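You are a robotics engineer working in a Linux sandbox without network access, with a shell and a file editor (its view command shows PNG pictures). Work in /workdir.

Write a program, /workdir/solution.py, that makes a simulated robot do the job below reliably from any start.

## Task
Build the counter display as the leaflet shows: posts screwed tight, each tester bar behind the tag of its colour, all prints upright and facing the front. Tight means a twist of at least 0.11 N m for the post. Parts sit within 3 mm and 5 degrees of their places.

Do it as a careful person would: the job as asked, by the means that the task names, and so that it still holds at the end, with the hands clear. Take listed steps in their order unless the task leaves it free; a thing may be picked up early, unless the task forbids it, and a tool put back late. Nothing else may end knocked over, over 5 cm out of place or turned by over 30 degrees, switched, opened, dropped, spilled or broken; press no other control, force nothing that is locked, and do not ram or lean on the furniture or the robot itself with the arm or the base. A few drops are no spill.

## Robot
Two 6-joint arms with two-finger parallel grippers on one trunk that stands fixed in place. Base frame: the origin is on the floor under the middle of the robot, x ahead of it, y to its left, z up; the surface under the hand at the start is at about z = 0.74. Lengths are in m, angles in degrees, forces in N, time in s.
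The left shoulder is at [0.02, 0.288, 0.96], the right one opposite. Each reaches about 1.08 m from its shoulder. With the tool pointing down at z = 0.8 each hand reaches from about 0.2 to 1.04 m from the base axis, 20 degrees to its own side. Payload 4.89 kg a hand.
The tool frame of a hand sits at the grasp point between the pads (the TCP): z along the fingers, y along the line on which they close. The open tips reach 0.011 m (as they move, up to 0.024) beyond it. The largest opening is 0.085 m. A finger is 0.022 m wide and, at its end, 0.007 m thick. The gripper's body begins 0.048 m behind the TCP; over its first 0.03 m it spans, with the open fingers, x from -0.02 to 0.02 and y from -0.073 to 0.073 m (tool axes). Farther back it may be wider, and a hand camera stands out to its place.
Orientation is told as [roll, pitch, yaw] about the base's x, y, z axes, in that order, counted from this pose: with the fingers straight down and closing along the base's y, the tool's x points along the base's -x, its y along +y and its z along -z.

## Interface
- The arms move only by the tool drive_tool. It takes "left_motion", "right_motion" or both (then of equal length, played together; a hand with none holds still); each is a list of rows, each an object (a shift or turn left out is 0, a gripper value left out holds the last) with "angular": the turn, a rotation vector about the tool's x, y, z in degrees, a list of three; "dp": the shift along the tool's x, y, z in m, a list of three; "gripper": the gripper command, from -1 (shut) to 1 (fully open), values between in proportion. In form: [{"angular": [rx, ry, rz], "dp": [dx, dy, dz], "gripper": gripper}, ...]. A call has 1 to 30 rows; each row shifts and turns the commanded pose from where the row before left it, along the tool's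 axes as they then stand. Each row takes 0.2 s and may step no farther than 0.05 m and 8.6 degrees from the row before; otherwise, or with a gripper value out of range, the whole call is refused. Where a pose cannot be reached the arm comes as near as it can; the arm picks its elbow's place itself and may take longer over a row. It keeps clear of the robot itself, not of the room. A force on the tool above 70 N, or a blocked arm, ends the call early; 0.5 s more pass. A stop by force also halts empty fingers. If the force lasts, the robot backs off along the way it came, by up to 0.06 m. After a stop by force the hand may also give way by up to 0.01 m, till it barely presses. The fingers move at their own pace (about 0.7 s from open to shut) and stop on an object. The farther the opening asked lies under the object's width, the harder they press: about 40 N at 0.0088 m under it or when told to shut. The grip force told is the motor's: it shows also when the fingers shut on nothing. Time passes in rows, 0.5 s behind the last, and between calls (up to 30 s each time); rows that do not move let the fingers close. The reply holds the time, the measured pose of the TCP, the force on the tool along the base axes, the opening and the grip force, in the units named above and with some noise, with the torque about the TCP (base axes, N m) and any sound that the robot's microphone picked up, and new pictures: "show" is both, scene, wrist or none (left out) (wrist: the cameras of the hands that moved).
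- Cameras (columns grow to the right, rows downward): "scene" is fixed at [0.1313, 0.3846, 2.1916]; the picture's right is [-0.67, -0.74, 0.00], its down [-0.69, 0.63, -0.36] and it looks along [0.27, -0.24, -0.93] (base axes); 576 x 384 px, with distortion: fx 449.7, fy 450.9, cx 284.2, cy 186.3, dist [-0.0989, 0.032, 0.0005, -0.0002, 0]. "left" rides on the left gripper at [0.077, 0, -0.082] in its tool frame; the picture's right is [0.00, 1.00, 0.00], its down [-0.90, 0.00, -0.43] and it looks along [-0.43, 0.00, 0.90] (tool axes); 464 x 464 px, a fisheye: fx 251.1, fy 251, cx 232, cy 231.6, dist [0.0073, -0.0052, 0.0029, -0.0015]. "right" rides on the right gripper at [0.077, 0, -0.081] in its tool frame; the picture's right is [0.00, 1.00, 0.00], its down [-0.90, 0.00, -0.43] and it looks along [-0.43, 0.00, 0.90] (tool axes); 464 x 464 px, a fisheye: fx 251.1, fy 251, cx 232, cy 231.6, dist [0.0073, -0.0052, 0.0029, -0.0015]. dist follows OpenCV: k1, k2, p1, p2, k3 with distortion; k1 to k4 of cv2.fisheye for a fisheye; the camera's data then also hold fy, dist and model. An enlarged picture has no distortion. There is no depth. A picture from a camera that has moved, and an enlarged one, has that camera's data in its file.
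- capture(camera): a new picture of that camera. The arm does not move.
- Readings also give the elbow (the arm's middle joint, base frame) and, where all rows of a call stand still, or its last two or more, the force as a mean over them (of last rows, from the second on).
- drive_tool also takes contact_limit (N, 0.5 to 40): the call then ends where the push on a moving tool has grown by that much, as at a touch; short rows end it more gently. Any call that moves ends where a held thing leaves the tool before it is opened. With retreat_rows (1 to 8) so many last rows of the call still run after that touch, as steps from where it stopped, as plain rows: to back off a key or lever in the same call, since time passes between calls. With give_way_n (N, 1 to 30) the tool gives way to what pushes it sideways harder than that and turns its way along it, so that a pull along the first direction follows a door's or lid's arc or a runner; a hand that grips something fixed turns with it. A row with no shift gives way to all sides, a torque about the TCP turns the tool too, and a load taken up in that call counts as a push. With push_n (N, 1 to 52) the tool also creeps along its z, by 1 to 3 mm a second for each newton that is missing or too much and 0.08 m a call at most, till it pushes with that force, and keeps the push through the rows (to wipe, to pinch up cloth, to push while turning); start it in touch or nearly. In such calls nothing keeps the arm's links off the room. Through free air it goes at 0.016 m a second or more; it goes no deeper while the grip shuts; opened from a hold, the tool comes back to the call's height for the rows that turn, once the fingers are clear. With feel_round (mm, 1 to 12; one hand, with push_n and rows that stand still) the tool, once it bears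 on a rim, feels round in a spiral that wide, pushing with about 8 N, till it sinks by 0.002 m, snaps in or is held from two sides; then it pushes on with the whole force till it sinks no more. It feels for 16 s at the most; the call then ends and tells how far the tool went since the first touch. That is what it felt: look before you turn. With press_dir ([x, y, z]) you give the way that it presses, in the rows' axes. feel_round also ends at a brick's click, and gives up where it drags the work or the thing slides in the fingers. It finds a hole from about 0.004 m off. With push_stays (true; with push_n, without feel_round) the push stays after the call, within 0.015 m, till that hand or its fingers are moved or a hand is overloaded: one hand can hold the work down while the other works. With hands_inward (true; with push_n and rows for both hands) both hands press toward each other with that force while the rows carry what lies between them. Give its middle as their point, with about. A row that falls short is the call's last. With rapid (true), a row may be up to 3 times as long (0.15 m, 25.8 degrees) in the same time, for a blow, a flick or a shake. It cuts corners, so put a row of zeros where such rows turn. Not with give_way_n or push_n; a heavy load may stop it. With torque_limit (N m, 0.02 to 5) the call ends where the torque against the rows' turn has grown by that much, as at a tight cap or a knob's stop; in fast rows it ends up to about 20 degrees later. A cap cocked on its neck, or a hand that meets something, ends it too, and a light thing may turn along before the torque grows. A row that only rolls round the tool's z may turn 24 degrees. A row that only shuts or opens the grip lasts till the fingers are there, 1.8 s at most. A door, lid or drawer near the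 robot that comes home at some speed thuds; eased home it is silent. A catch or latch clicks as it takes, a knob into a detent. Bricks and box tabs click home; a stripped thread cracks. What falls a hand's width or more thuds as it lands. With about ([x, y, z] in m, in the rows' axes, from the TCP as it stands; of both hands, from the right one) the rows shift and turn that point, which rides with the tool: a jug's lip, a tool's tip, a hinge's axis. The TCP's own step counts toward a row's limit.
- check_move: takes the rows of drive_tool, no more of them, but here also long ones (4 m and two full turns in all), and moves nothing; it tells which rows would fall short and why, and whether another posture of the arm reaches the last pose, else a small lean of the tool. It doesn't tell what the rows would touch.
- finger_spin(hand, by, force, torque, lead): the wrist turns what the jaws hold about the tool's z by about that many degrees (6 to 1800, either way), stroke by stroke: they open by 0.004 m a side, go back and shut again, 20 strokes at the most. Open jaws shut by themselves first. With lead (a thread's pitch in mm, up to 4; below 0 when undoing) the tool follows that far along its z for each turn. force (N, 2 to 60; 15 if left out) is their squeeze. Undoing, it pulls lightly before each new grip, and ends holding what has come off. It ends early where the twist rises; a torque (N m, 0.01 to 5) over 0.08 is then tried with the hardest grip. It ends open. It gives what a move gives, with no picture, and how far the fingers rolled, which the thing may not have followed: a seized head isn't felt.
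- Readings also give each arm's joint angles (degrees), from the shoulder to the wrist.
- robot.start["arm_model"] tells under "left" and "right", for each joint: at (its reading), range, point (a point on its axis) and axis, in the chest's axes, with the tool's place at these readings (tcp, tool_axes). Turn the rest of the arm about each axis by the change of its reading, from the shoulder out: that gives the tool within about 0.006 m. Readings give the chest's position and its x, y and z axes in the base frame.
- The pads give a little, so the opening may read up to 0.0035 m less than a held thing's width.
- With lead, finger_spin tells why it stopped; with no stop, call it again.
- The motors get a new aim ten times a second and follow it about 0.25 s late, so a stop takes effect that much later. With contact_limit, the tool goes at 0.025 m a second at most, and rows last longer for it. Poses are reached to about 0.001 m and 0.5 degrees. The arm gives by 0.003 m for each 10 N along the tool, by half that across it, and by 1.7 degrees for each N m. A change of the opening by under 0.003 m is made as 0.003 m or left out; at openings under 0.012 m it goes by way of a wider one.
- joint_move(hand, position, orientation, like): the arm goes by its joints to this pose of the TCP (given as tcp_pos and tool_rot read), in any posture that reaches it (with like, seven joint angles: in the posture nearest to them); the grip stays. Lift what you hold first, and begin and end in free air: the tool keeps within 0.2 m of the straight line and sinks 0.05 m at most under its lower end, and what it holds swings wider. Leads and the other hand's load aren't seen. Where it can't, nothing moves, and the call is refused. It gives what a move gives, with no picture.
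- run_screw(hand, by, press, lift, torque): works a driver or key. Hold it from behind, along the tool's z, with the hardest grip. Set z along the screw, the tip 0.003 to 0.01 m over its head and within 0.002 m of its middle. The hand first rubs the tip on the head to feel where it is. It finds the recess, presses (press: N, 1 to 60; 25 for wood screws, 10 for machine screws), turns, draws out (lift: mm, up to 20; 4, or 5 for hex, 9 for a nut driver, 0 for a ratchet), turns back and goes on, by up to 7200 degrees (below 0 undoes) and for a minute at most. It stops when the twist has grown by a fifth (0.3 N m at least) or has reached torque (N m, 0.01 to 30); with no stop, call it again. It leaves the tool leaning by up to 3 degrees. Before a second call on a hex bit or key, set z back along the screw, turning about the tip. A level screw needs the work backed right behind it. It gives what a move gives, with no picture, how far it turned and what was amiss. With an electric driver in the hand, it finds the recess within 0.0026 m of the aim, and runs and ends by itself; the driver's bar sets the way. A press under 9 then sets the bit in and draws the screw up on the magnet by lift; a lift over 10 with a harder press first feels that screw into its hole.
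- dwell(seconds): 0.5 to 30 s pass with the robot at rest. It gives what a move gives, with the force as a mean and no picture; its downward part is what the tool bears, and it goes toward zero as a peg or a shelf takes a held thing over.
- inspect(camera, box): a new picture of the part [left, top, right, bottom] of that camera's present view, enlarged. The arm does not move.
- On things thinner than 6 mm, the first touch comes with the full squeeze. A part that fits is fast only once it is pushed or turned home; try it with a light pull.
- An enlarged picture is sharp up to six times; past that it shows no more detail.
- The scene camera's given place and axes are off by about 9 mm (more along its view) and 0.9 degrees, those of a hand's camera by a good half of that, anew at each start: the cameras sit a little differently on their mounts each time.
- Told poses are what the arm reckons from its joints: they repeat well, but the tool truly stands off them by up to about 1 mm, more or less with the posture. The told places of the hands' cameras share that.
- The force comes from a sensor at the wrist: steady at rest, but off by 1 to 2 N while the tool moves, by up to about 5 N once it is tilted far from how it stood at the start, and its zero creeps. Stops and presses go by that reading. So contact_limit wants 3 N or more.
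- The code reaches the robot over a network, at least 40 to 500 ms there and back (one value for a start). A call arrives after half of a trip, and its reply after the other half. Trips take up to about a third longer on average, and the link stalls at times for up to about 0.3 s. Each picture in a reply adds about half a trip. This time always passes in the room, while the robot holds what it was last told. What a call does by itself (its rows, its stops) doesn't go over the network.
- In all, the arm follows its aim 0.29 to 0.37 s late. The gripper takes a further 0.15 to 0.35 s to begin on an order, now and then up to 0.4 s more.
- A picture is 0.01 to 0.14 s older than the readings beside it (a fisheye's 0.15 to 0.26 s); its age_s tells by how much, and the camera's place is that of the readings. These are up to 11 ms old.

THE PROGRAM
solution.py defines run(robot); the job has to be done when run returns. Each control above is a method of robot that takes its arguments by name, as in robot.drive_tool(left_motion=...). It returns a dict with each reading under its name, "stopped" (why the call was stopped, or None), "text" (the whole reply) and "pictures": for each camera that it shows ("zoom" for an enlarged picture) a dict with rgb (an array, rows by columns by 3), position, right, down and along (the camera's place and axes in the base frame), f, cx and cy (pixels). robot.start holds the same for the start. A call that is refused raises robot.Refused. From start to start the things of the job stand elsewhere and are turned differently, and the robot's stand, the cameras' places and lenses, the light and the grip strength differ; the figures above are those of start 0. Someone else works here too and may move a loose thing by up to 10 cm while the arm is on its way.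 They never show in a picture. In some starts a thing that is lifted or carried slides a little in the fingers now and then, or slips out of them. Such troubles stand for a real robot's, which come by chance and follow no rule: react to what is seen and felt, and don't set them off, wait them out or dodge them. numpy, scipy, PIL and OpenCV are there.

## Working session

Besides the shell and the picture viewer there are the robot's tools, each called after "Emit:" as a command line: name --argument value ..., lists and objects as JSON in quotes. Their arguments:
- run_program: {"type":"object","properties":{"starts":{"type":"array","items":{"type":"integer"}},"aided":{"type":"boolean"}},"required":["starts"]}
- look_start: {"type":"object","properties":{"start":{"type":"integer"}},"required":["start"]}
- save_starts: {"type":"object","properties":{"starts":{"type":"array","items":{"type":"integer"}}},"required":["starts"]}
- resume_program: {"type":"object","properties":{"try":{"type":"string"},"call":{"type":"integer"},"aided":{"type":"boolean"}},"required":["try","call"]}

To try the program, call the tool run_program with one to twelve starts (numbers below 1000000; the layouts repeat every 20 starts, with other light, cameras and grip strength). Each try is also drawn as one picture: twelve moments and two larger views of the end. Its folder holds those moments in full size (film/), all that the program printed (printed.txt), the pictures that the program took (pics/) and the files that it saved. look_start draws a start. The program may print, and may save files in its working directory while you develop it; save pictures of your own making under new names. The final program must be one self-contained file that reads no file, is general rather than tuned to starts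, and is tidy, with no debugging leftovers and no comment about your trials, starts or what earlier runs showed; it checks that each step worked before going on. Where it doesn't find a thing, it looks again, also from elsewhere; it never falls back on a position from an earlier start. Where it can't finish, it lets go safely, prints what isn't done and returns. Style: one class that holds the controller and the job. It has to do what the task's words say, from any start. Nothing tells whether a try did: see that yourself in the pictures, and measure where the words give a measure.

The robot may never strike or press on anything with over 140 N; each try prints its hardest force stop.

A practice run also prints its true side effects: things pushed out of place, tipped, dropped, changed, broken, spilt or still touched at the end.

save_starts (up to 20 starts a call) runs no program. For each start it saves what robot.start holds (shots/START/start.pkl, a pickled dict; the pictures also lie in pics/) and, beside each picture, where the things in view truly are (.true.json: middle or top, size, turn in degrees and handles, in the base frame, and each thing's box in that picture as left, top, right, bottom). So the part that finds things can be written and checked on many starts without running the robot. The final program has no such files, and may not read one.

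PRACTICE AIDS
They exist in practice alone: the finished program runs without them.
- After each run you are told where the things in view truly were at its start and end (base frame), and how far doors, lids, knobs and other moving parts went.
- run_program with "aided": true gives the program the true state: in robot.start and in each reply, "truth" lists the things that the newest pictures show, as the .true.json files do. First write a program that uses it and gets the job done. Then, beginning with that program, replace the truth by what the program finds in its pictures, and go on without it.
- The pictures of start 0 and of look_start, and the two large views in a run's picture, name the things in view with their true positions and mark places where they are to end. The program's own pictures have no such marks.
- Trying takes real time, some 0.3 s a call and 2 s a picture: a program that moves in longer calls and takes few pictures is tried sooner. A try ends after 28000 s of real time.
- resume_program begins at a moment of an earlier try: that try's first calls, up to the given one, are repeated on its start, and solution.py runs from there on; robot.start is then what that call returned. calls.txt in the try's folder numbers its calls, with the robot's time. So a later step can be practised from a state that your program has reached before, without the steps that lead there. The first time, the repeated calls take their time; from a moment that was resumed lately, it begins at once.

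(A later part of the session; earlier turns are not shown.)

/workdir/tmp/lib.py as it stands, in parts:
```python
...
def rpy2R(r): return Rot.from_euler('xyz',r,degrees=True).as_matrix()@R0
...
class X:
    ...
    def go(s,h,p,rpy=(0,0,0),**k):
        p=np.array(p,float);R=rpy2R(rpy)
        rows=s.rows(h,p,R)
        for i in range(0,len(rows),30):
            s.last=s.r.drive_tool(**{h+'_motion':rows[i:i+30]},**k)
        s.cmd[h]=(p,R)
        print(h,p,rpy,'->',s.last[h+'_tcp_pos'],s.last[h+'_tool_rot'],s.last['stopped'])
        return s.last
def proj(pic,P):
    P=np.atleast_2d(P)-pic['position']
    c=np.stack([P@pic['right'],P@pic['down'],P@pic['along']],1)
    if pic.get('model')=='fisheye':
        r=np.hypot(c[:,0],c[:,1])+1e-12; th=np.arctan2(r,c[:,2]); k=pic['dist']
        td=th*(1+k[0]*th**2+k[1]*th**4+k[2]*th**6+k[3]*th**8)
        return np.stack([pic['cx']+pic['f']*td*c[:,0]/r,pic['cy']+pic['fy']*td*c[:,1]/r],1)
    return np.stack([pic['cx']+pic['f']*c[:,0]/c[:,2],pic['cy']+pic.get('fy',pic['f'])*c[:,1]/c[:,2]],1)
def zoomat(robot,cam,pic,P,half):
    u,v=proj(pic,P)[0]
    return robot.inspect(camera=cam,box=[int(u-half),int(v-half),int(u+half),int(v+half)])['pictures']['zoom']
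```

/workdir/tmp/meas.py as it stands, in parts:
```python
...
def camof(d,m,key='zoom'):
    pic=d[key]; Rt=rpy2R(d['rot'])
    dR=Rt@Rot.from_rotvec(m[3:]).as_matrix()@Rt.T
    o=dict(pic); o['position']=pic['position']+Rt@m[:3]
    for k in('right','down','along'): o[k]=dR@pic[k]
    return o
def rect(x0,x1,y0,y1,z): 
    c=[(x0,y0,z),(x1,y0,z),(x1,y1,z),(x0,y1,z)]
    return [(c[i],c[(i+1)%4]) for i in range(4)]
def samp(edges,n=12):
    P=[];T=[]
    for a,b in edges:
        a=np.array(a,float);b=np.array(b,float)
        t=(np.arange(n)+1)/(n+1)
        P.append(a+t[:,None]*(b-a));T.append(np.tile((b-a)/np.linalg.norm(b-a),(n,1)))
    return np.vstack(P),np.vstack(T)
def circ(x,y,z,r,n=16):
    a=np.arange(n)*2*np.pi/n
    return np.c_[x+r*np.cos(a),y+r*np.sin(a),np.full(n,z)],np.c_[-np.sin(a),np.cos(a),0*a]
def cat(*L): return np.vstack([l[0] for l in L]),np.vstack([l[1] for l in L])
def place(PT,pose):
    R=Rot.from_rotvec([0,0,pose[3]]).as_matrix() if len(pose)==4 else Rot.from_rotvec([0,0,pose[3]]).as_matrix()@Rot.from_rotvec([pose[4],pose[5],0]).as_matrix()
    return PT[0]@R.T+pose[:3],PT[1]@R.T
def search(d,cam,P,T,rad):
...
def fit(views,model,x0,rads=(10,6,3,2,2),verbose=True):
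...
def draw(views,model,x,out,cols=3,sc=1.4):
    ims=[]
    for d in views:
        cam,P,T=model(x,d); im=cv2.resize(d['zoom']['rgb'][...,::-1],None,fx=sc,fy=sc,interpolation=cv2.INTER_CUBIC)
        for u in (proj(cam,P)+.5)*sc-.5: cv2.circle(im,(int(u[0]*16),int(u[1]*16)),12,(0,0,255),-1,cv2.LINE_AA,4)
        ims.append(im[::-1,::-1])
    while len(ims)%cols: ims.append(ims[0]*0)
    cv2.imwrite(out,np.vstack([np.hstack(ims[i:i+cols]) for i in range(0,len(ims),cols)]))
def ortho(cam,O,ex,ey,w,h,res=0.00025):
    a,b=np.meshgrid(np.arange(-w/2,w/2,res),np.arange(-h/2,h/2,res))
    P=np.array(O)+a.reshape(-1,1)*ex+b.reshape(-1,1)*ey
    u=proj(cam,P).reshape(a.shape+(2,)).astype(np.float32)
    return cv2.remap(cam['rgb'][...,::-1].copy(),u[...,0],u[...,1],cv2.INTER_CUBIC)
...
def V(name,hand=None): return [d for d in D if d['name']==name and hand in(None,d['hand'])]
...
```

```bash
cd /workdir; cat > tmp/m4.py <<'E'
from meas import *
BASE=cat(samp(rect(-.104,.104,-.155,.155,0),30),samp(rect(-.0885,.0445,.1305,.1415,0)+rect(-.0885,.0445,-.1305,-.1415,0),10))
def grid_fit(d,PT,p0,rng=.012):
    cam=camof(d,np.zeros(6))
    g=cv2.GaussianBlur(d['zoom']['rgb'],(0,0),1)
    dt=cv2.distanceTransform(255-cv2.Canny(g,20,40),cv2.DIST_L2,3)
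    rs=np.random.default_rng(0); P=np.array(p0)[None]; sd=np.array([rng,rng,rng,.02])
    for sg in(6,4,2.5,1.5,1):
        C=P[rs.integers(len(P),size=1500)]+rs.normal(size=(1500,4))*sd*sg/9
        S=[]
        for c in C:
            u=np.clip(proj(cam,place((PT[0][::2],PT[1][::2]),c)[0]).round().astype(int),0,463); S.append(np.exp(-.5*(dt[u[:,1],u[:,0]]/sg)**2).mean())
        P=C[np.argsort(S)[-10:]]
    return P[-1]
res={}
for h in('left','right'):
    VV=V('base',h); M=[]
    for d in VV:
        p=grid_fit(d,BASE,[.593,.03,.758,0])
        m=lambda y,d:(camof(d,np.zeros(6)),)+place(BASE,y)
        y=fit([d],m,list(p)+[0,0],(3,2,2)); print(y*1000)
        M.append(search(d,*m(y,d),2))
    def r(x): return np.concatenate([((proj(camof(d,x[:6]),place(BASE,x[6:])[0])-q)*n).sum(1)[ok] for d,(q,n,ok) in zip(VV,M)]+[x[:6]*10])
    s=least_squares(r,[0]*6+[.593,.03,.758,0],loss='cauchy',f_scale=.5,x_scale=1e-3); print(h,s.x*1000,np.median(abs(s.fun)))
    res[h]=s.x
    for d in VV: print(d['rot'],fit([d],lambda y,d:(camof(d,s.x[:6]),)+place(BASE,y),s.x[6:],(3,2),False)*1000)
pickle.dump(res,open('tmp/mount0.pkl','wb'))
E
python3 tmp/m4.py
```

```text
n 206 med 0.048 inl 1.0
[595.2   27.43 750.97  -5.33  -4.34 -12.16]
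n 206 med 0.05 inl 0.97
[595.28  31.63 751.22  -5.21  10.32  -7.89]
n 206 med 0.063 inl 0.9
[590.9   26.43 751.12  -5.96  -6.81   2.14]
n 206 med 0.048 inl 1.0
[597.36  27.36 752.35  -7.22  -0.59  -9.79]
n 206 med 0.077 inl 1.0
[594.82  30.48 751.09 -10.31  -5.35  -7.41]
n 206 med 0.045 inl 1.0
[591.49  31.16 750.5   -3.34   0.17  13.29]
left [ -1.36   0.57  -7.11  -4.09  11.55  -3.52 592.68  29.52 757.44  -2.06] 0.08615836044241493
[0.0, 0.0, 0.0] [592.72  29.55 757.38  -1.82]
[-0.1, 0.0, 80.1] [592.77  29.54 757.61  -1.75]
[-0.2, 0.0, -80.1] [592.61  29.53 757.31  -2.44]
[0.0, -25.2, 0.1] [592.7   29.46 757.31  -2.81]
[24.8, 0.0, -0.1] [592.65  29.55 757.7   -2.31]
[-0.2, 19.8, -150.3] [592.68  29.46 757.4   -1.57]
n 206 med 0.054 inl 1.0
[601.58  29.78 752.63  -2.11   2.73  -8.75]
n 206 med 0.051 inl 0.95
[595.63  38.24 752.84  -1.99   6.77  -3.59]
n 206 med 0.059 inl 0.91
[594.61  22.07 753.06  -2.47  -2.4   -3.58]
n 206 med 0.052 inl 1.0
[603.3   29.77 756.85  -2.36   0.96  -7.46]
right [  5.61   1.04  -6.65   1.53   7.3   -0.25 593.68  30.37 759.    -2.12] 0.08759342218710527
[0.0, 0.0, 0.0] [593.57  30.41 758.8   -1.91]
[0.0, 0.0, 80.0] [593.78  30.39 758.97  -1.87]
[0.1, -0.1, -80.1] [593.79  30.32 759.02  -2.24]
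[-0.1, -25.0, -0.1] [593.59  30.35 759.18  -2.59]
```

```bash
cd /workdir; cat > tmp/m5.py <<'E'
from meas import *
M={h:v[:6] for h,v in pickle.load(open('tmp/mount0.pkl','rb')).items()}
C=lambda d:camof(d,M[d['hand']])
def show(n,x,k): print(n,x[:k]*1000,'|',x[k:]*1000)
# shelf: x back, y left
def shelf(x,d):
    pa,pb,pc,pd,sa,sb,sc,sd,hx,hy,hr=x[6:]
    E=samp(rect(-.028,.028,-.146,.146,0),14)
    for s in(1,-1): E=cat(E,samp(rect(pa,pb,s*pc,s*pd,0)+rect(sa,sb,s*sc,s*sd,0),6),circ(hx,s*hy,0,hr))
    return (C(d),)+place(E,x[:6])
x=fit(V('shelf'),shelf,[.5597,.3545,.7655,np.radians(88.7),0,0,-.0005,.0218,.005,.123,-.024,-.017,.0405,.0875,-.0005,.136,.004],(3,2,2)); show('shelf',x,6)
draw(V('shelf'),shelf,x,'tmp/a.png')
def cheek(x,d):
    a,b,c,zl,zh,w,p1,p2,pr,ph=x[6:]
    E=cat(samp(rect(a,b,-w,w,zl)[0:4],8),samp(rect(b,c,-w,w,zh),8),circ(p1,0,zl+ph,pr),circ(p2,0,zh+ph,pr))
    return (C(d),)+place(E,x[:6])
x=fit(V('cheek'),cheek,[.5575,.2808,.7495,np.radians(-1),0,0,-.066,.0035,.066,.028,.088,.005,-.036,.035,.0025,.014],(5,3,2,2)); show('cheek',x,6)
draw(V('cheek'),cheek,x,'tmp/b.png',2,1.6)
def header(x,d):
    zr,zt,w,l,hy,hr=x[6:]
    E=cat(samp(rect(-.013,.013,-.124,.124,zr),14),samp(rect(-w,w,-l,l,zt),14),circ(0,hy,zr,hr),circ(0,-hy,zr,hr))
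    return (C(d),)+place(E,x[:6])
x=fit(V('header'),header,[.788,-.340,.741,np.radians(-12),0,0,.012,.091,.0025,.093,.11,.0045],(5,3,2,2)); show('header',x,6)
draw(V('header'),header,x,'tmp/c.png')
def stud(x,d):
    b=pickle.load(open('tmp/mount0.pkl','rb'))[d['hand']][6:]
    return (C(d),)+place(cat(circ(x[0],x[1],x[2],x[3]),circ(x[0],-x[1],x[2],x[3])),b)
show('stud',fit(V('base'),stud,[.080,.11,.014,.0033],(3,2,1.5)),0)
def post(x,d):
    return (C(d),)+cat(circ(x[0],x[1],x[4],x[5],30),circ(x[2],x[3],x[4],x[5],30),circ(x[0],x[1],x[6],x[7]),circ(x[2],x[3],x[6],x[7]))
x=fit(V('post'),post,[.463,-.392,.543,-.391,.941,.011,.955,.003],(5,3,2,2)); show('post',x,0)
draw(V('post'),post,x,'tmp/d.png')
E
python3 tmp/m5.py; python3 -c "
import cv2,numpy as np
cv2.imwrite('tmp/a.png',np.vstack([cv2.imread('tmp/%s.png'%k) for k in 'acd']))"
```

```text
n 569 med 0.121 inl 0.99
shelf [ 559.45  354.61  765.6  1547.56   -1.25   -2.51] | [ -0.42  22.22   4.61 123.47 -23.52 -16.76  40.53  87.58  -0.08 136.05   3.88]
n 391 med 0.457 inl 0.71
cheek [557.97 280.68 749.15 -27.5   -1.88   0.21] | [-65.92   4.24  65.88  27.8   87.84   4.83 -37.02  35.81   2.25  14.99]
n 415 med 0.184 inl 0.88
header [ 788.12 -341.08  740.53 -210.93    2.85   -1.44] | [ 11.47  91.06   2.79  95.   109.97   4.74]
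n 324 med 0.134 inl 0.96
stud [] | [ 82.07 110.07  14.39   2.79]
n 257 med 0.405 inl 0.71
post [] | [ 462.51 -392.76  542.77 -391.7   939.42   11.03  955.41    2.68]
```

View /workdir/tmp/a.png

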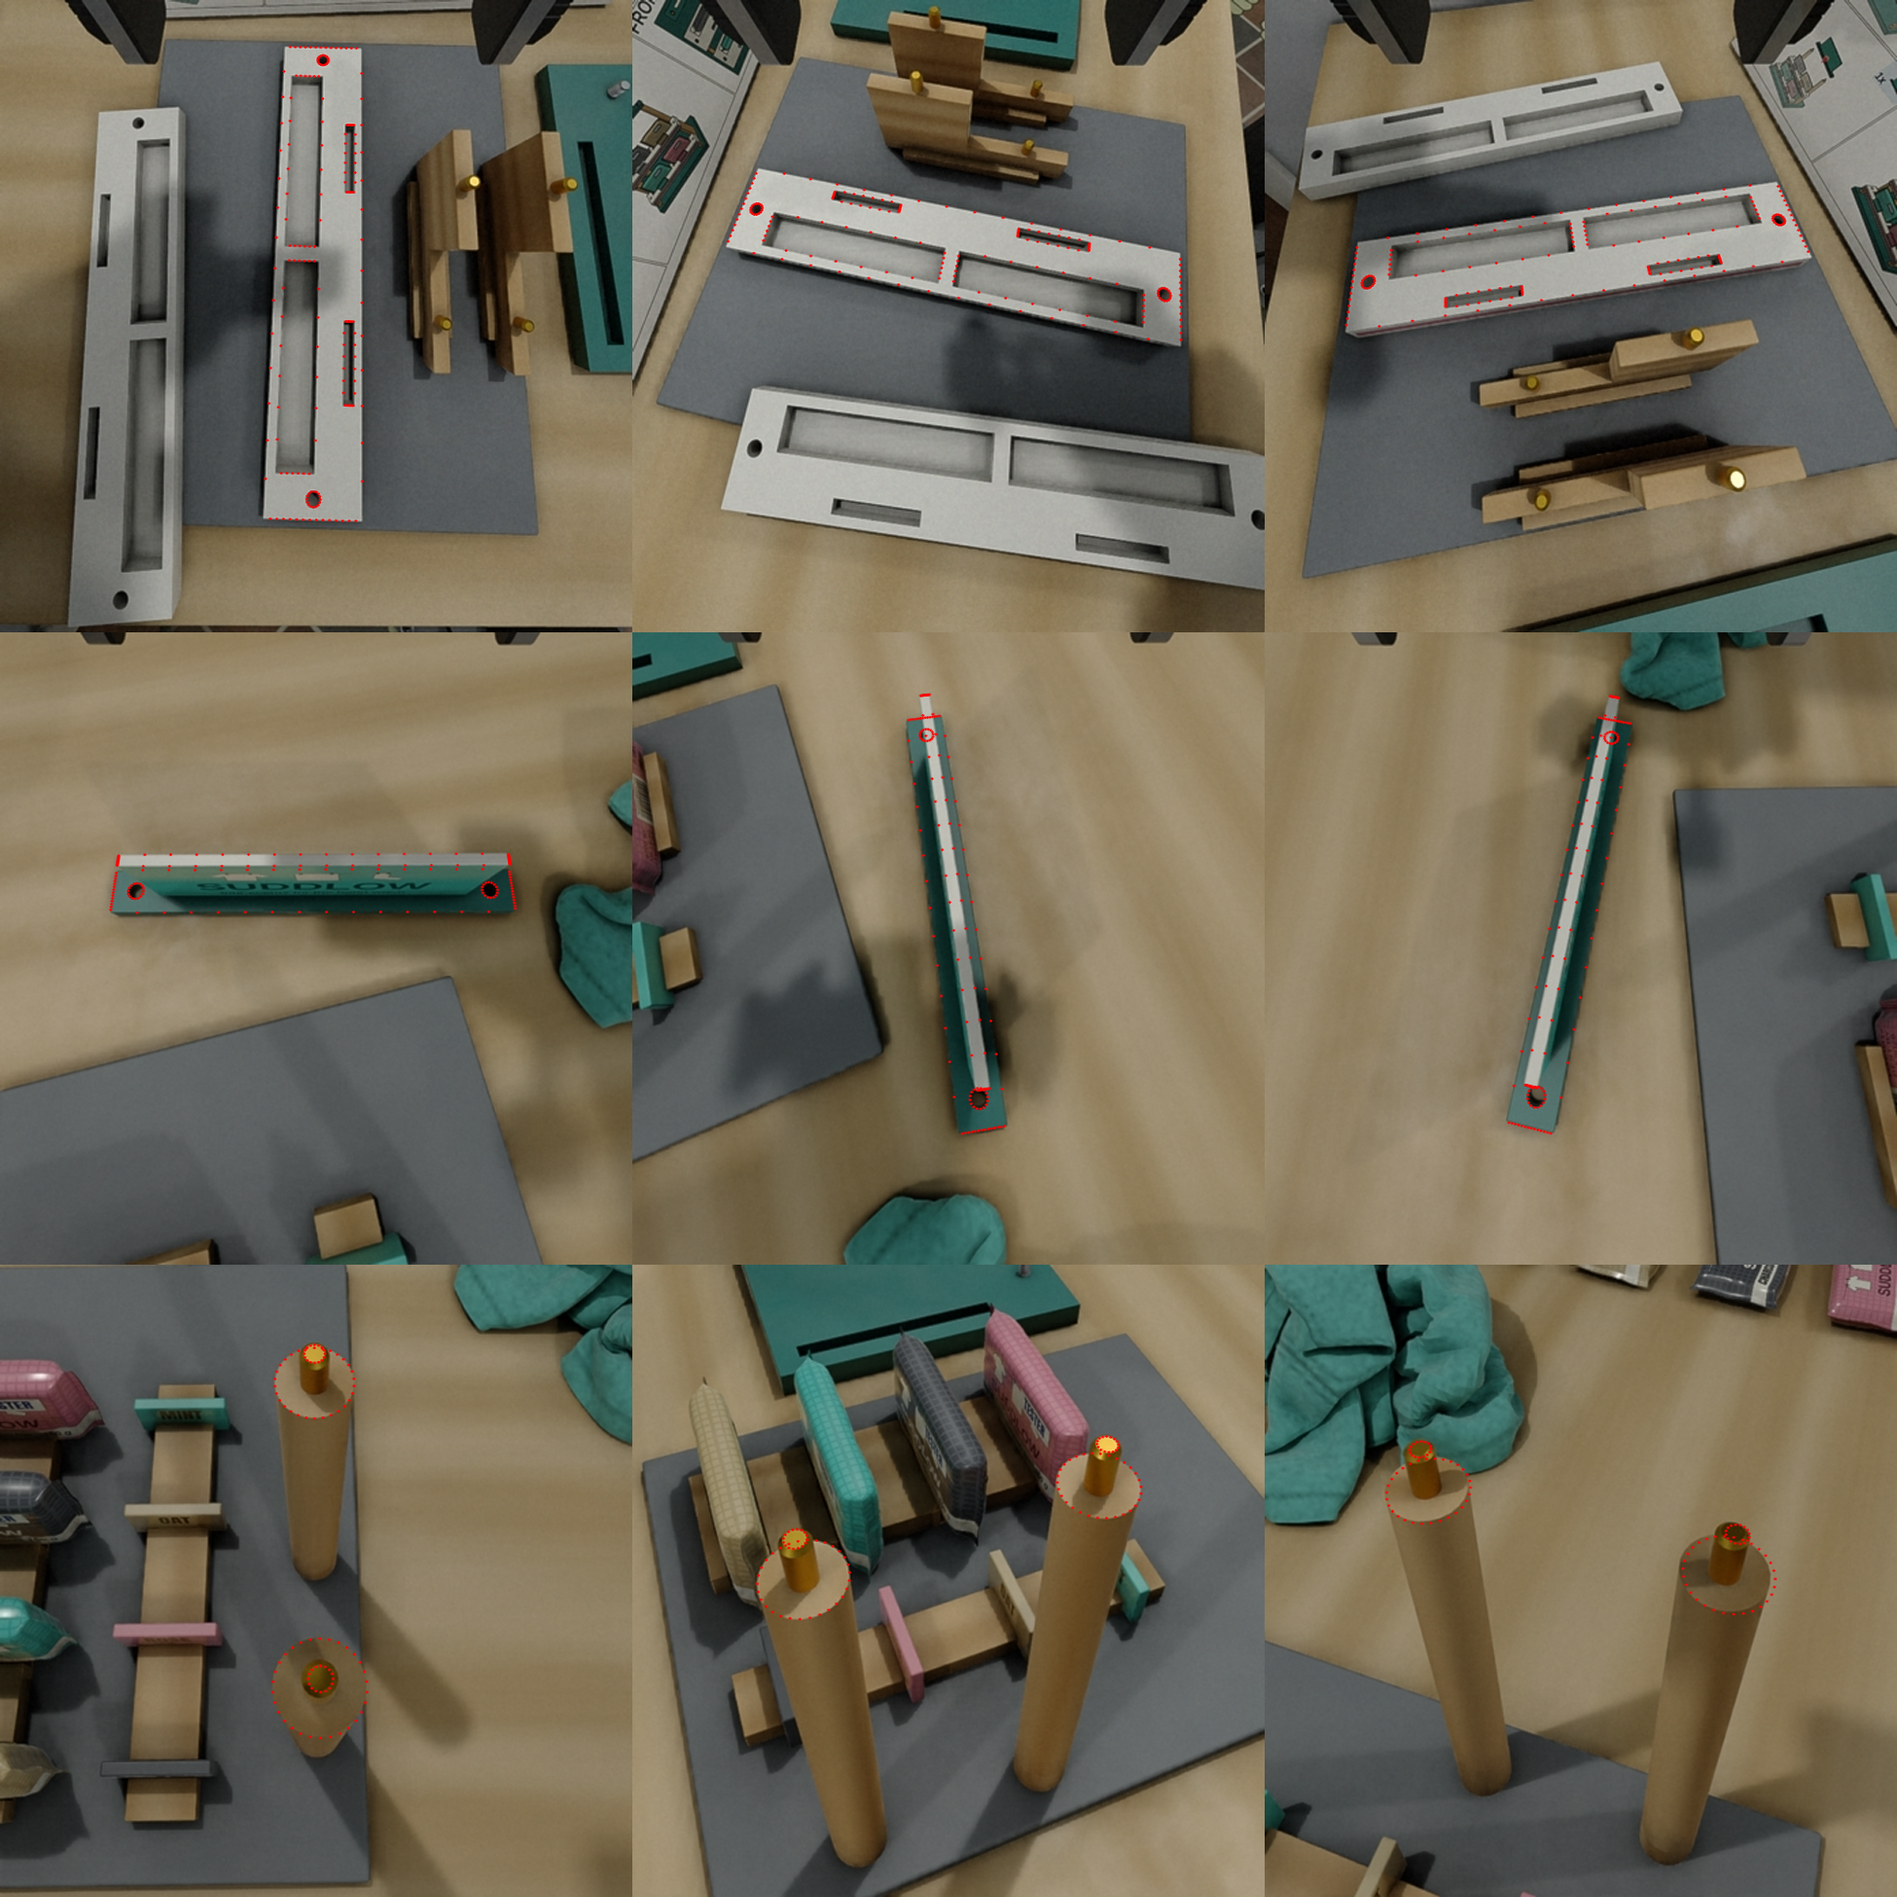

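View /workdir/tmp/b.png

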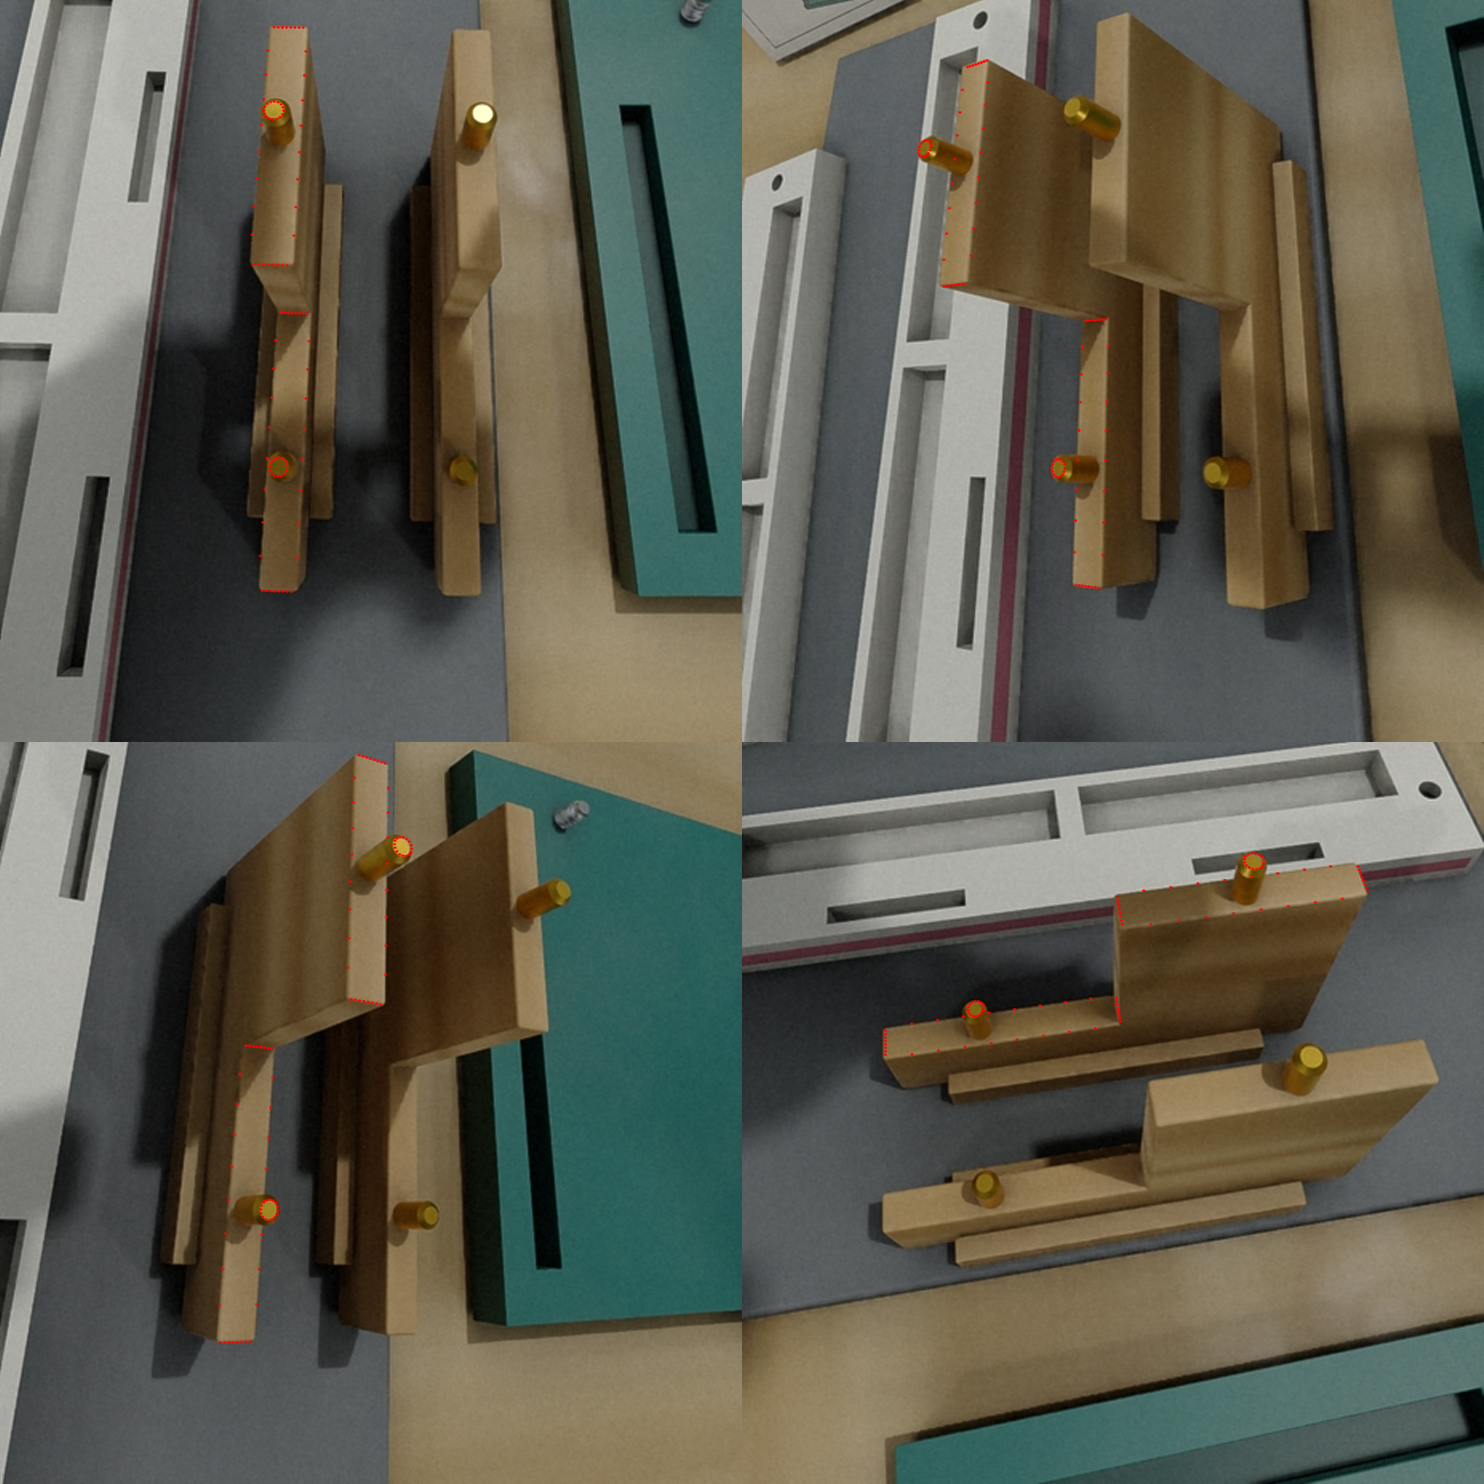

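```bash
cd /workdir; cat > tmp/m6.py <<'E'
from meas import *
M={h:v[:6] for h,v in pickle.load(open('tmp/mount0.pkl','rb')).items()}
C=lambda d:camof(d,M[d['hand']])
def grid(im,res,w,h,step=0.01):
    for k in np.arange(-20,21):
        u=int(round((k*step+w/2)/res));v=int(round((k*step+h/2)/res))
        cv2.line(im,(u,0),(u,8),(0,0,255));cv2.line(im,(0,v),(8,v),(0,0,255))
        if k%2==0: cv2.putText(im,str(k*10),(u-8,20),0,.35,(0,255,255));cv2.putText(im,str(k*10),(10,v+4),0,.35,(0,255,255))
    return im
def axes(a): a=np.radians(a); return np.array([np.cos(a),np.sin(a),0]),np.array([-np.sin(a),np.cos(a),0])
import json
z=json.load(open('runs/004_start0/pics/029_zoom.json')); z={k:(np.array(v) if isinstance(v,list) else v) for k,v in z.items()}; z['rgb']=cv2.imread('runs/004_start0/pics/029_zoom.png')[...,::-1]
d=dict(zoom=z,rot=[0,-10,0],hand='right')
ex,ey=axes(-89); r=.0002
a=grid(ortho(C(d),[.446,-.2245,.7815],ex,np.array([0,0,-1]),.14,.09,r),r,.14,.09)
d=V('goods')[0]
b=grid(ortho(C(d),[.502,-.2235,.808],ex,-ey,.14,.09,r),r,.14,.09)
cv2.imwrite('tmp/a.png',np.hstack([a,b]))
def tags(x,d):
    E=[samp(rect(i*.056-x[4],i*.056+x[4],-x[5],x[5],0),8) for i in range(4)]
    return (C(d),)+place(cat(*E),x[:4])
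VV=V('goods')+V('post')[:2]
x=fit(VV,tags,[.4467,-.3255,.778,.015,.003,.023],(4,3,2,2)); print(x*1000)
def blocks(y,d):
    E=[samp(rect(i*.056+y[0],(i+1)*.056-y[0],-y[1],y[1],y[2])[0::2],8) for i in range(3)]+[samp(rect(-y[3],-y[0],-y[1],y[1],y[2])[3:],8),samp(rect(0,.168+y[3],-y[1],y[1],y[2])[1:2],8)]
    return (C(d),)+place(cat(*E),x[:4])
print(fit(VV,blocks,[.004,.015,-.017,.02],(5,3,2,2))*1000)
def blocks(y,d):
    E=[samp(rect(i*.056+.012,(i+1)*.056-.012,.101-y[0],.101+y[0],y[1])[0::2],8) for i in range(3)]
    return (C(d),)+place(cat(*E),x[:4])
print(fit(VV,blocks,[.031,-.016],(5,3,2,2))*1000)
def board(y,d):
    return (C(d),)+place(samp(rect(y[0],y[1],y[2],y[3],y[4]),30),x[:4])
print(fit(VV,board,[-.045,.275,-.089,.171,-.029],(5,3,2,2))*1000)
# wall
for s in(16,9,3):
    p=pickle.load(open(f'shots/{s}/start.pkl','rb'))['pictures']['scene']
    a,b=np.meshgrid(np.arange(1.0,-0.9,-.003),np.arange(1.35,0,-.003))
    P=np.stack([b,a,0*a+.74],-1).reshape(-1,3)-p['position']
    u=cv2.projectPoints(np.c_[P@p['right'],P@p['down'],P@p['along']],np.zeros(3),np.zeros(3),np.array([[p['f'],0,p['cx']],[0,p['fy'],p['cy']],[0,0,1]]),p['dist'])[0].reshape(a.shape+(2,)).astype(np.float32)
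    im=cv2.remap(p['rgb'][...,::-1].copy(),u[...,0],u[...,1],1)
    for y in np.arange(-.8,1,.1): cv2.putText(im,'|%d'%round(y*10),(int((1-y)/.003),225),0,.35,(0,0,255))
    for y in np.arange(.1,1.3,.1): cv2.putText(im,'_%d'%round(y*10),(200,int((1.35-y)/.003)),0,.35,(0,0,255))
    cv2.imwrite(f'tmp/w{s}.png',im)
w=np.hstack([cv2.imread(f'tmp/w{s}.png') for s in(16,9)]); a=cv2.imread('tmp/a.png')
cv2.imwrite('tmp/a.png',np.vstack([a,cv2.copyMakeBorder(w,0,0,0,a.shape[1]-w.shape[1],0)]))
E
python3 tmp/m6.py
```

```text
n 625 med 0.175 inl 0.91
[ 447.08 -325.83  778.4    12.11    2.8    22.72]
n 301 med 0.125 inl 1.0
[  4.65  14.94 -17.97  19.88]
n 214 med 0.196 inl 0.93
[ 35.   -14.99]
n 380 med 0.245 inl 0.8
[-44.2  274.96 -88.74 170.64 -29.26]
```

View /workdir/tmp/a.png

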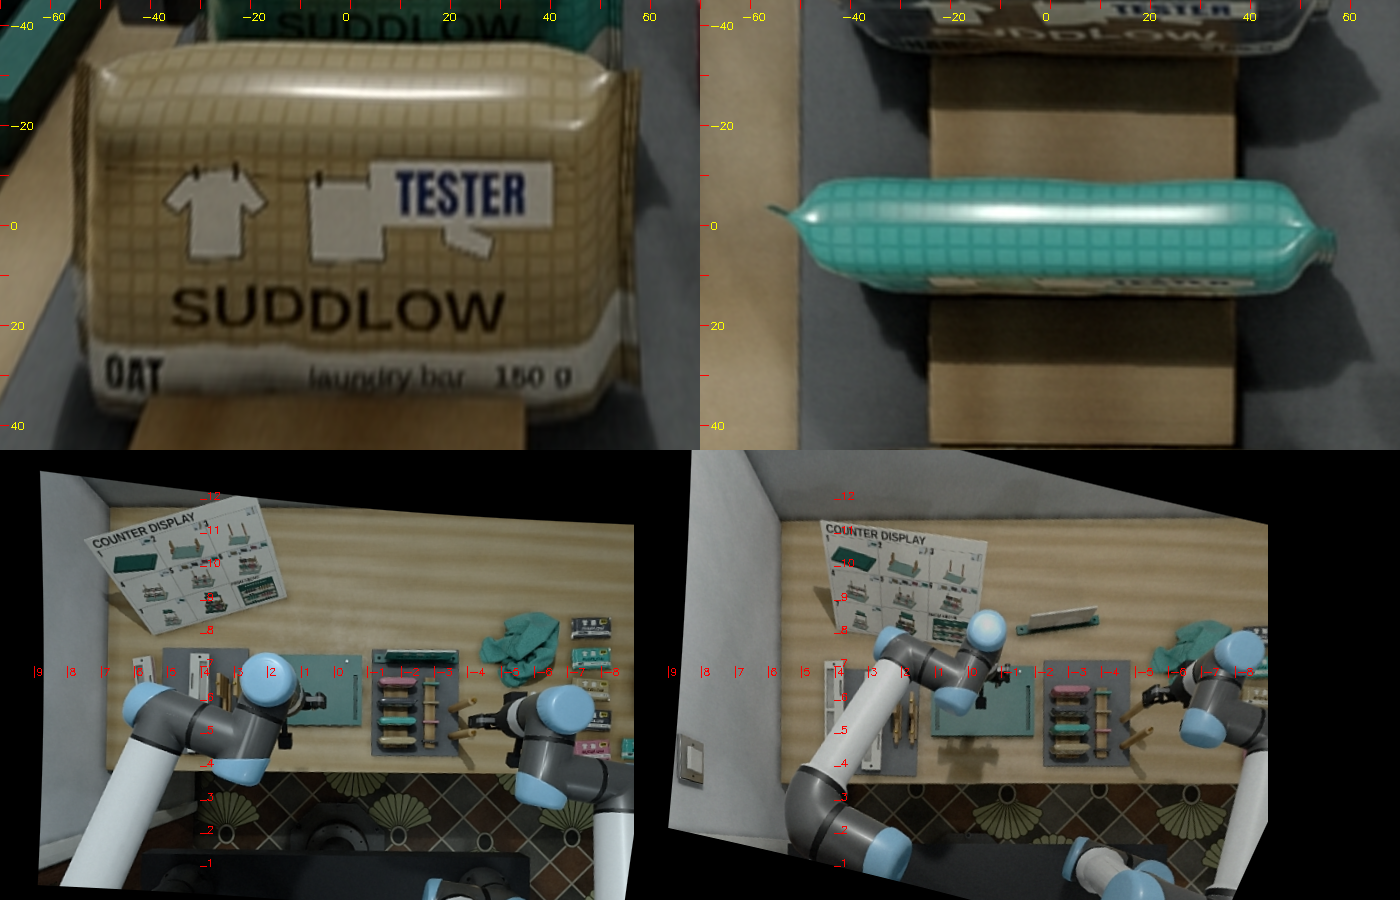

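```bash
cd /workdir; cat > tmp/m7.py <<'E'
from meas import *
import json,glob
def truth(i):
    th={}
    for f in glob.glob(f'/workdir/shots/{i}/pics/*.true.json'):
        for t in json.load(open(f))['things']: th[(t['name'],tuple(t['centre']))]=t
    return [th[k] for k in sorted(th)]
if __name__=='__main__':
  R={}
  for i in range(20):
    S=pickle.load(open(f'shots/{i}/start.pkl','rb')); T=truth(i)
    g=lambda n:[t for t in T if t['name']==n]
    bars=[np.array(t['centre']) for t in g('tester soap bar')]; base=bars[0]+[.15,.255,0]; base[2]=.758
    def col(h,P,k=1):
        p=S['pictures'][h]; u=proj(p,P).round().astype(int); u=u[(u>2).all(1)&(u<461).all(1)]
        if not len(u): return np.full(3,np.nan)
        return np.median(np.vstack([p['rgb'][v-k:v+k+1,w-k:w+k+1].reshape(-1,3) for w,v in u]),0)+4.
    def f(c): return np.array([np.log(c[0]/c[1]),np.log(c[2]/c[1]),np.log(c[1])])
    rs=np.random.default_rng(0)
    for h in('left','right'):
        tab=f(col(h,np.array([[base[0]-.15,base[1]+y,.74] for y in np.linspace(-.15,.15,20)]+[[base[0]+.14,base[1]+y,.74] for y in np.linspace(-.15,.1,20)] if h=='left' else [[base[0]+x,base[1]-.52,.74] for x in np.linspace(-.15,0,20)])))
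        R.setdefault('table '+h,[]).append(tab)
        def add(n,P,k=1): R.setdefault(n,[]).append(f(col(h,np.array(P),k))-tab)
        if h=='left':
            add('base',base+rs.uniform(-.08,.08,(30,3))*[1,1,0])
            for t in g('display shelf'): add('shelf',[np.array(t['centre'])+[np.cos(np.radians(t['yaw']))*s,np.sin(np.radians(t['yaw']))*s,.009] for s in np.linspace(-.13,.13,20)])
            for t in g('stepped cheek'): add('cheek',[np.array(t['centre'])+[s,0,.03] for s in np.linspace(.01,.06,5)])
        else:
            add('board',[bars[0]+[x,-.135,-.032] for x in np.linspace(.15,.25,10)])
            for n,b in zip(('oat','mint','char','rose'),bars): add(n,[b+[0,y,.028] for y in np.linspace(-.04,.04,10)])
            for t in g('post'): add('post',[np.array(t['centre'])+[0,0,z] for z in np.linspace(-.05,.08,10)])
  for n,v in R.items(): print('%-12s'%n,np.nanpercentile(v,[5,50,95],axis=0).T.round(2).tolist())
E
python3 tmp/m7.py
```

```text
table left   [[0.07, 0.11, 0.17], [-0.31, -0.26, -0.17], [4.86, 4.94, 5.09]]
base         [[-0.62, -0.46, -0.38], [0.19, 0.22, 0.24], [-0.16, -0.1, -0.06]]
shelf        [[-0.13, -0.12, -0.11], [0.17, 0.21, 0.24], [-0.29, 0.1, 0.38]]
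cheek        [[-0.09, 0.04, 0.14], [-0.29, -0.07, 0.11], [-0.68, -0.15, 0.05]]
table right  [[0.03, 0.09, 0.15], [-0.27, -0.22, -0.14], [4.93, 5.02, 5.16]]
board        [[-0.17, -0.15, 0.1], [-0.21, 0.24, 0.29], [-0.56, -0.29, -0.17]]
oat          [[-0.06, -0.04, -0.02], [-0.02, 0.02, 0.11], [-0.25, 0.01, 0.13]]
mint         [[-0.74, -0.64, -0.53], [0.14, 0.17, 0.23], [-0.27, 0.08, 0.24]]
char         [[-0.17, -0.16, -0.12], [0.19, 0.25, 0.29], [-0.9, -0.44, -0.1]]
rose         [[-0.06, 0.19, 0.24], [0.26, 0.29, 0.33], [-1.66, -0.15, 0.12]]
post         [[0.04, 0.1, 0.19], [-0.38, -0.23, -0.09], [-0.8, -0.51, -0.22]]
```

```bash
cd /workdir; cat tmp/lib.py > solution.py; cat >> solution.py <<'E'
def run(robot):
    x=X(robot); data=[]
    x.go('left',[0.62,0.05,1.0],(0,0,90))
    x.go('right',[0.62,-0.33,1.08],(0,0,0))
    x.go('right',[0.62,-0.36,1.1],(60,0,0))
    for g,yaw in((1,90),(-.5,90),(-.5,0)):
        x.go('left',[0.62,0.05,1.0],(0,0,yaw))
        r=robot.drive_tool(left_motion=[{'gripper':g}]+[{}]*2,right_motion=[{}]*3,show='wrist')
        z=zoomat(robot,'right',r['pictures']['right'],[0.62,0.05,1.13],110)
        data.append(dict(zoom=z,fish=r['pictures']['left'],rot=r['right_tool_rot'],r={k:v for k,v in r.items() if k not in('pictures','truth')}))
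    pickle.dump(data,open('grip.pkl','wb'))
    x.go('left',[0.6,0.5,1.0],(60,0,0))
    robot.drive_tool(left_motion=[{'gripper':-1}])
    R=rpy2R((60,0,0))
    r=robot.drive_tool(left_motion=[{'dp':list(R.T@[0,.005,0])}]*30,contact_limit=4)
    print(r['left_tcp_pos'],r['stopped'])
E
```

```text
(no output)
```

Emit:
run_program --starts '[0]' --aided true

```text
start 0: the program crashed; ended at 10 s after 6 calls; force stops 0; side effects: none; picture: runs/009_start0/film.png
truly, at the start (base frame, m): stepped cheek middle [0.558, 0.281, 0.801], turned -91.0 degrees; stepped cheek middle [0.557, 0.234, 0.801], turned -91.0 degrees; display shelf middle [0.512, 0.472, 0.757], turned -176.0 degrees; tester soap bar middle [0.501, -0.224, 0.78], turned -89.0 degrees; scent tag middle [0.614, -0.324, 0.763], turned -89.0 degrees; tester soap bar middle [0.613, -0.223, 0.78], turned -89.0 degrees; scent tag middle [0.502, -0.325, 0.763], turned -89.0 degrees; display shelf middle [0.56, 0.355, 0.757], turned -1.0 degrees; tester soap bar middle [0.557, -0.224, 0.78], turned -89.0 degrees; scent tag middle [0.446, -0.326, 0.763], turned -89.0 degrees; tester soap bar middle [0.445, -0.225, 0.78], turned -89.0 degrees; scent tag middle [0.558, -0.325, 0.763], turned -89.0 degrees; header sign middle [0.787, -0.341, 0.785], turned -102.0 degrees; post middle [0.462, -0.393, 0.851], turned 91.0 degrees; post middle [0.542, -0.392, 0.851], turned 91.0 degrees; display base middle [0.593, 0.03, 0.756], turned -90.0 degrees
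truly, at the end (base frame, m): stepped cheek middle [0.558, 0.281, 0.801], turned -91.0 degrees; stepped cheek middle [0.557, 0.234, 0.801], turned -91.0 degrees; display shelf middle [0.512, 0.472, 0.757], turned -176.0 degrees; tester soap bar middle [0.501, -0.224, 0.78], turned -89.0 degrees; scent tag middle [0.614, -0.324, 0.763], turned -89.0 degrees; tester soap bar middle [0.613, -0.223, 0.78], turned -89.0 degrees; scent tag middle [0.502, -0.325, 0.763], turned -89.0 degrees; display shelf middle [0.56, 0.355, 0.757], turned -1.0 degrees; tester soap bar middle [0.557, -0.224, 0.78], turned -89.0 degrees; scent tag middle [0.446, -0.326, 0.763], turned -89.0 degrees; tester soap bar middle [0.445, -0.225, 0.78], turned -89.0 degrees; scent tag middle [0.558, -0.325, 0.763], turned -89.0 degrees; header sign middle [0.787, -0.341, 0.785], turned -102.0 degrees; post middle [0.462, -0.393, 0.851], turned 91.0 degrees; post middle [0.542, -0.392, 0.851], turned 91.0 degrees; display base middle [0.593, 0.03, 0.756], turned -90.0 degrees
left [0.62 0.05 1.  ] (0, 0, 90) -> [0.6196, 0.0499, 1.0007] [0.0, 0.1, 90.0] None
right [ 0.62 -0.33  1.08] (0, 0, 0) -> [0.6202, -0.3303, 1.0803] [-0.1, 0.0, 0.0] None
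right [ 0.62 -0.36  1.1 ] (60, 0, 0) -> [0.6201, -0.36, 1.1002] [59.9, 0.1, -0.1] None
left [0.62 0.05 1.  ] (0, 0, 90) -> [0.6197, 0.0499, 1.0008] [-0.1, 0.2, 89.9] None
Traceback (most recent call last):
  File "solution.py", line 46, in run
    z=zoomat(robot,'right',r['pictures']['right'],[0.62,0.05,1.13],110)
  File "solution.py", line 37, in zoomat
    return robot.inspect(camera=cam,box=[int(u-half),int(v-half),int(u+half),int(v+half)])['pictures']['zoom']
           ~~~~~~~~~~~~~^^^^^^^^^^^^^^^^^^^^^^^^^^^^^^^^^^^^^^^^^^^^^^^^^^^^^^^^^^^^^^^^^^
Refused: 466 is not a number from 0 to 464
```

```bash
cd /workdir; cp runs/009_start0/grip.pkl tmp/; cat > tmp/m8.py <<'E'
from meas import *
M={h:v[:6] for h,v in pickle.load(open('tmp/mount0.pkl','rb')).items()}
o=[]
for d in pickle.load(open('tmp/grip.pkl','rb')):
    r=d['r']; cam=camof(d,M['right']); w,h,res=.36,.40,.0008
    im=ortho(cam,np.array(r['left_tcp_pos'])+[0.001,0,.16+.0015],np.array([1,0,0]),np.array([0,0,-1]),w,h,res)
    im=np.clip(255*(im/255.)**.6,0,255).astype(np.uint8)
    for k in range(-18,36,2):
        u=int(round((k*.01+w/2)/res)); v=int(round((.16-k*.01+h/2)/res))
        cv2.line(im,(u,480),(u,500),(0,0,255)); cv2.putText(im,str(k),(u-6,475),0,.3,(0,0,255)); cv2.line(im,(0,v),(12,v),(0,0,255)); cv2.putText(im,str(k),(14,v+3),0,.3,(0,0,255))
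    o.append(im); print(r['left_grip_width'])
cv2.imwrite('tmp/a.png',np.hstack(o))
E
python3 tmp/m8.py
```

```text
cp: cannot stat 'runs/009_start0/grip.pkl': No such file or directory
Traceback (most recent call last):
  File "/workdir/tmp/m8.py", line 4, in <module>
    for d in pickle.load(open('tmp/grip.pkl','rb')):
                         ~~~~^^^^^^^^^^^^^^^^^^^^^
FileNotFoundError: [Errno 2] No such file or directory: 'tmp/grip.pkl'
```

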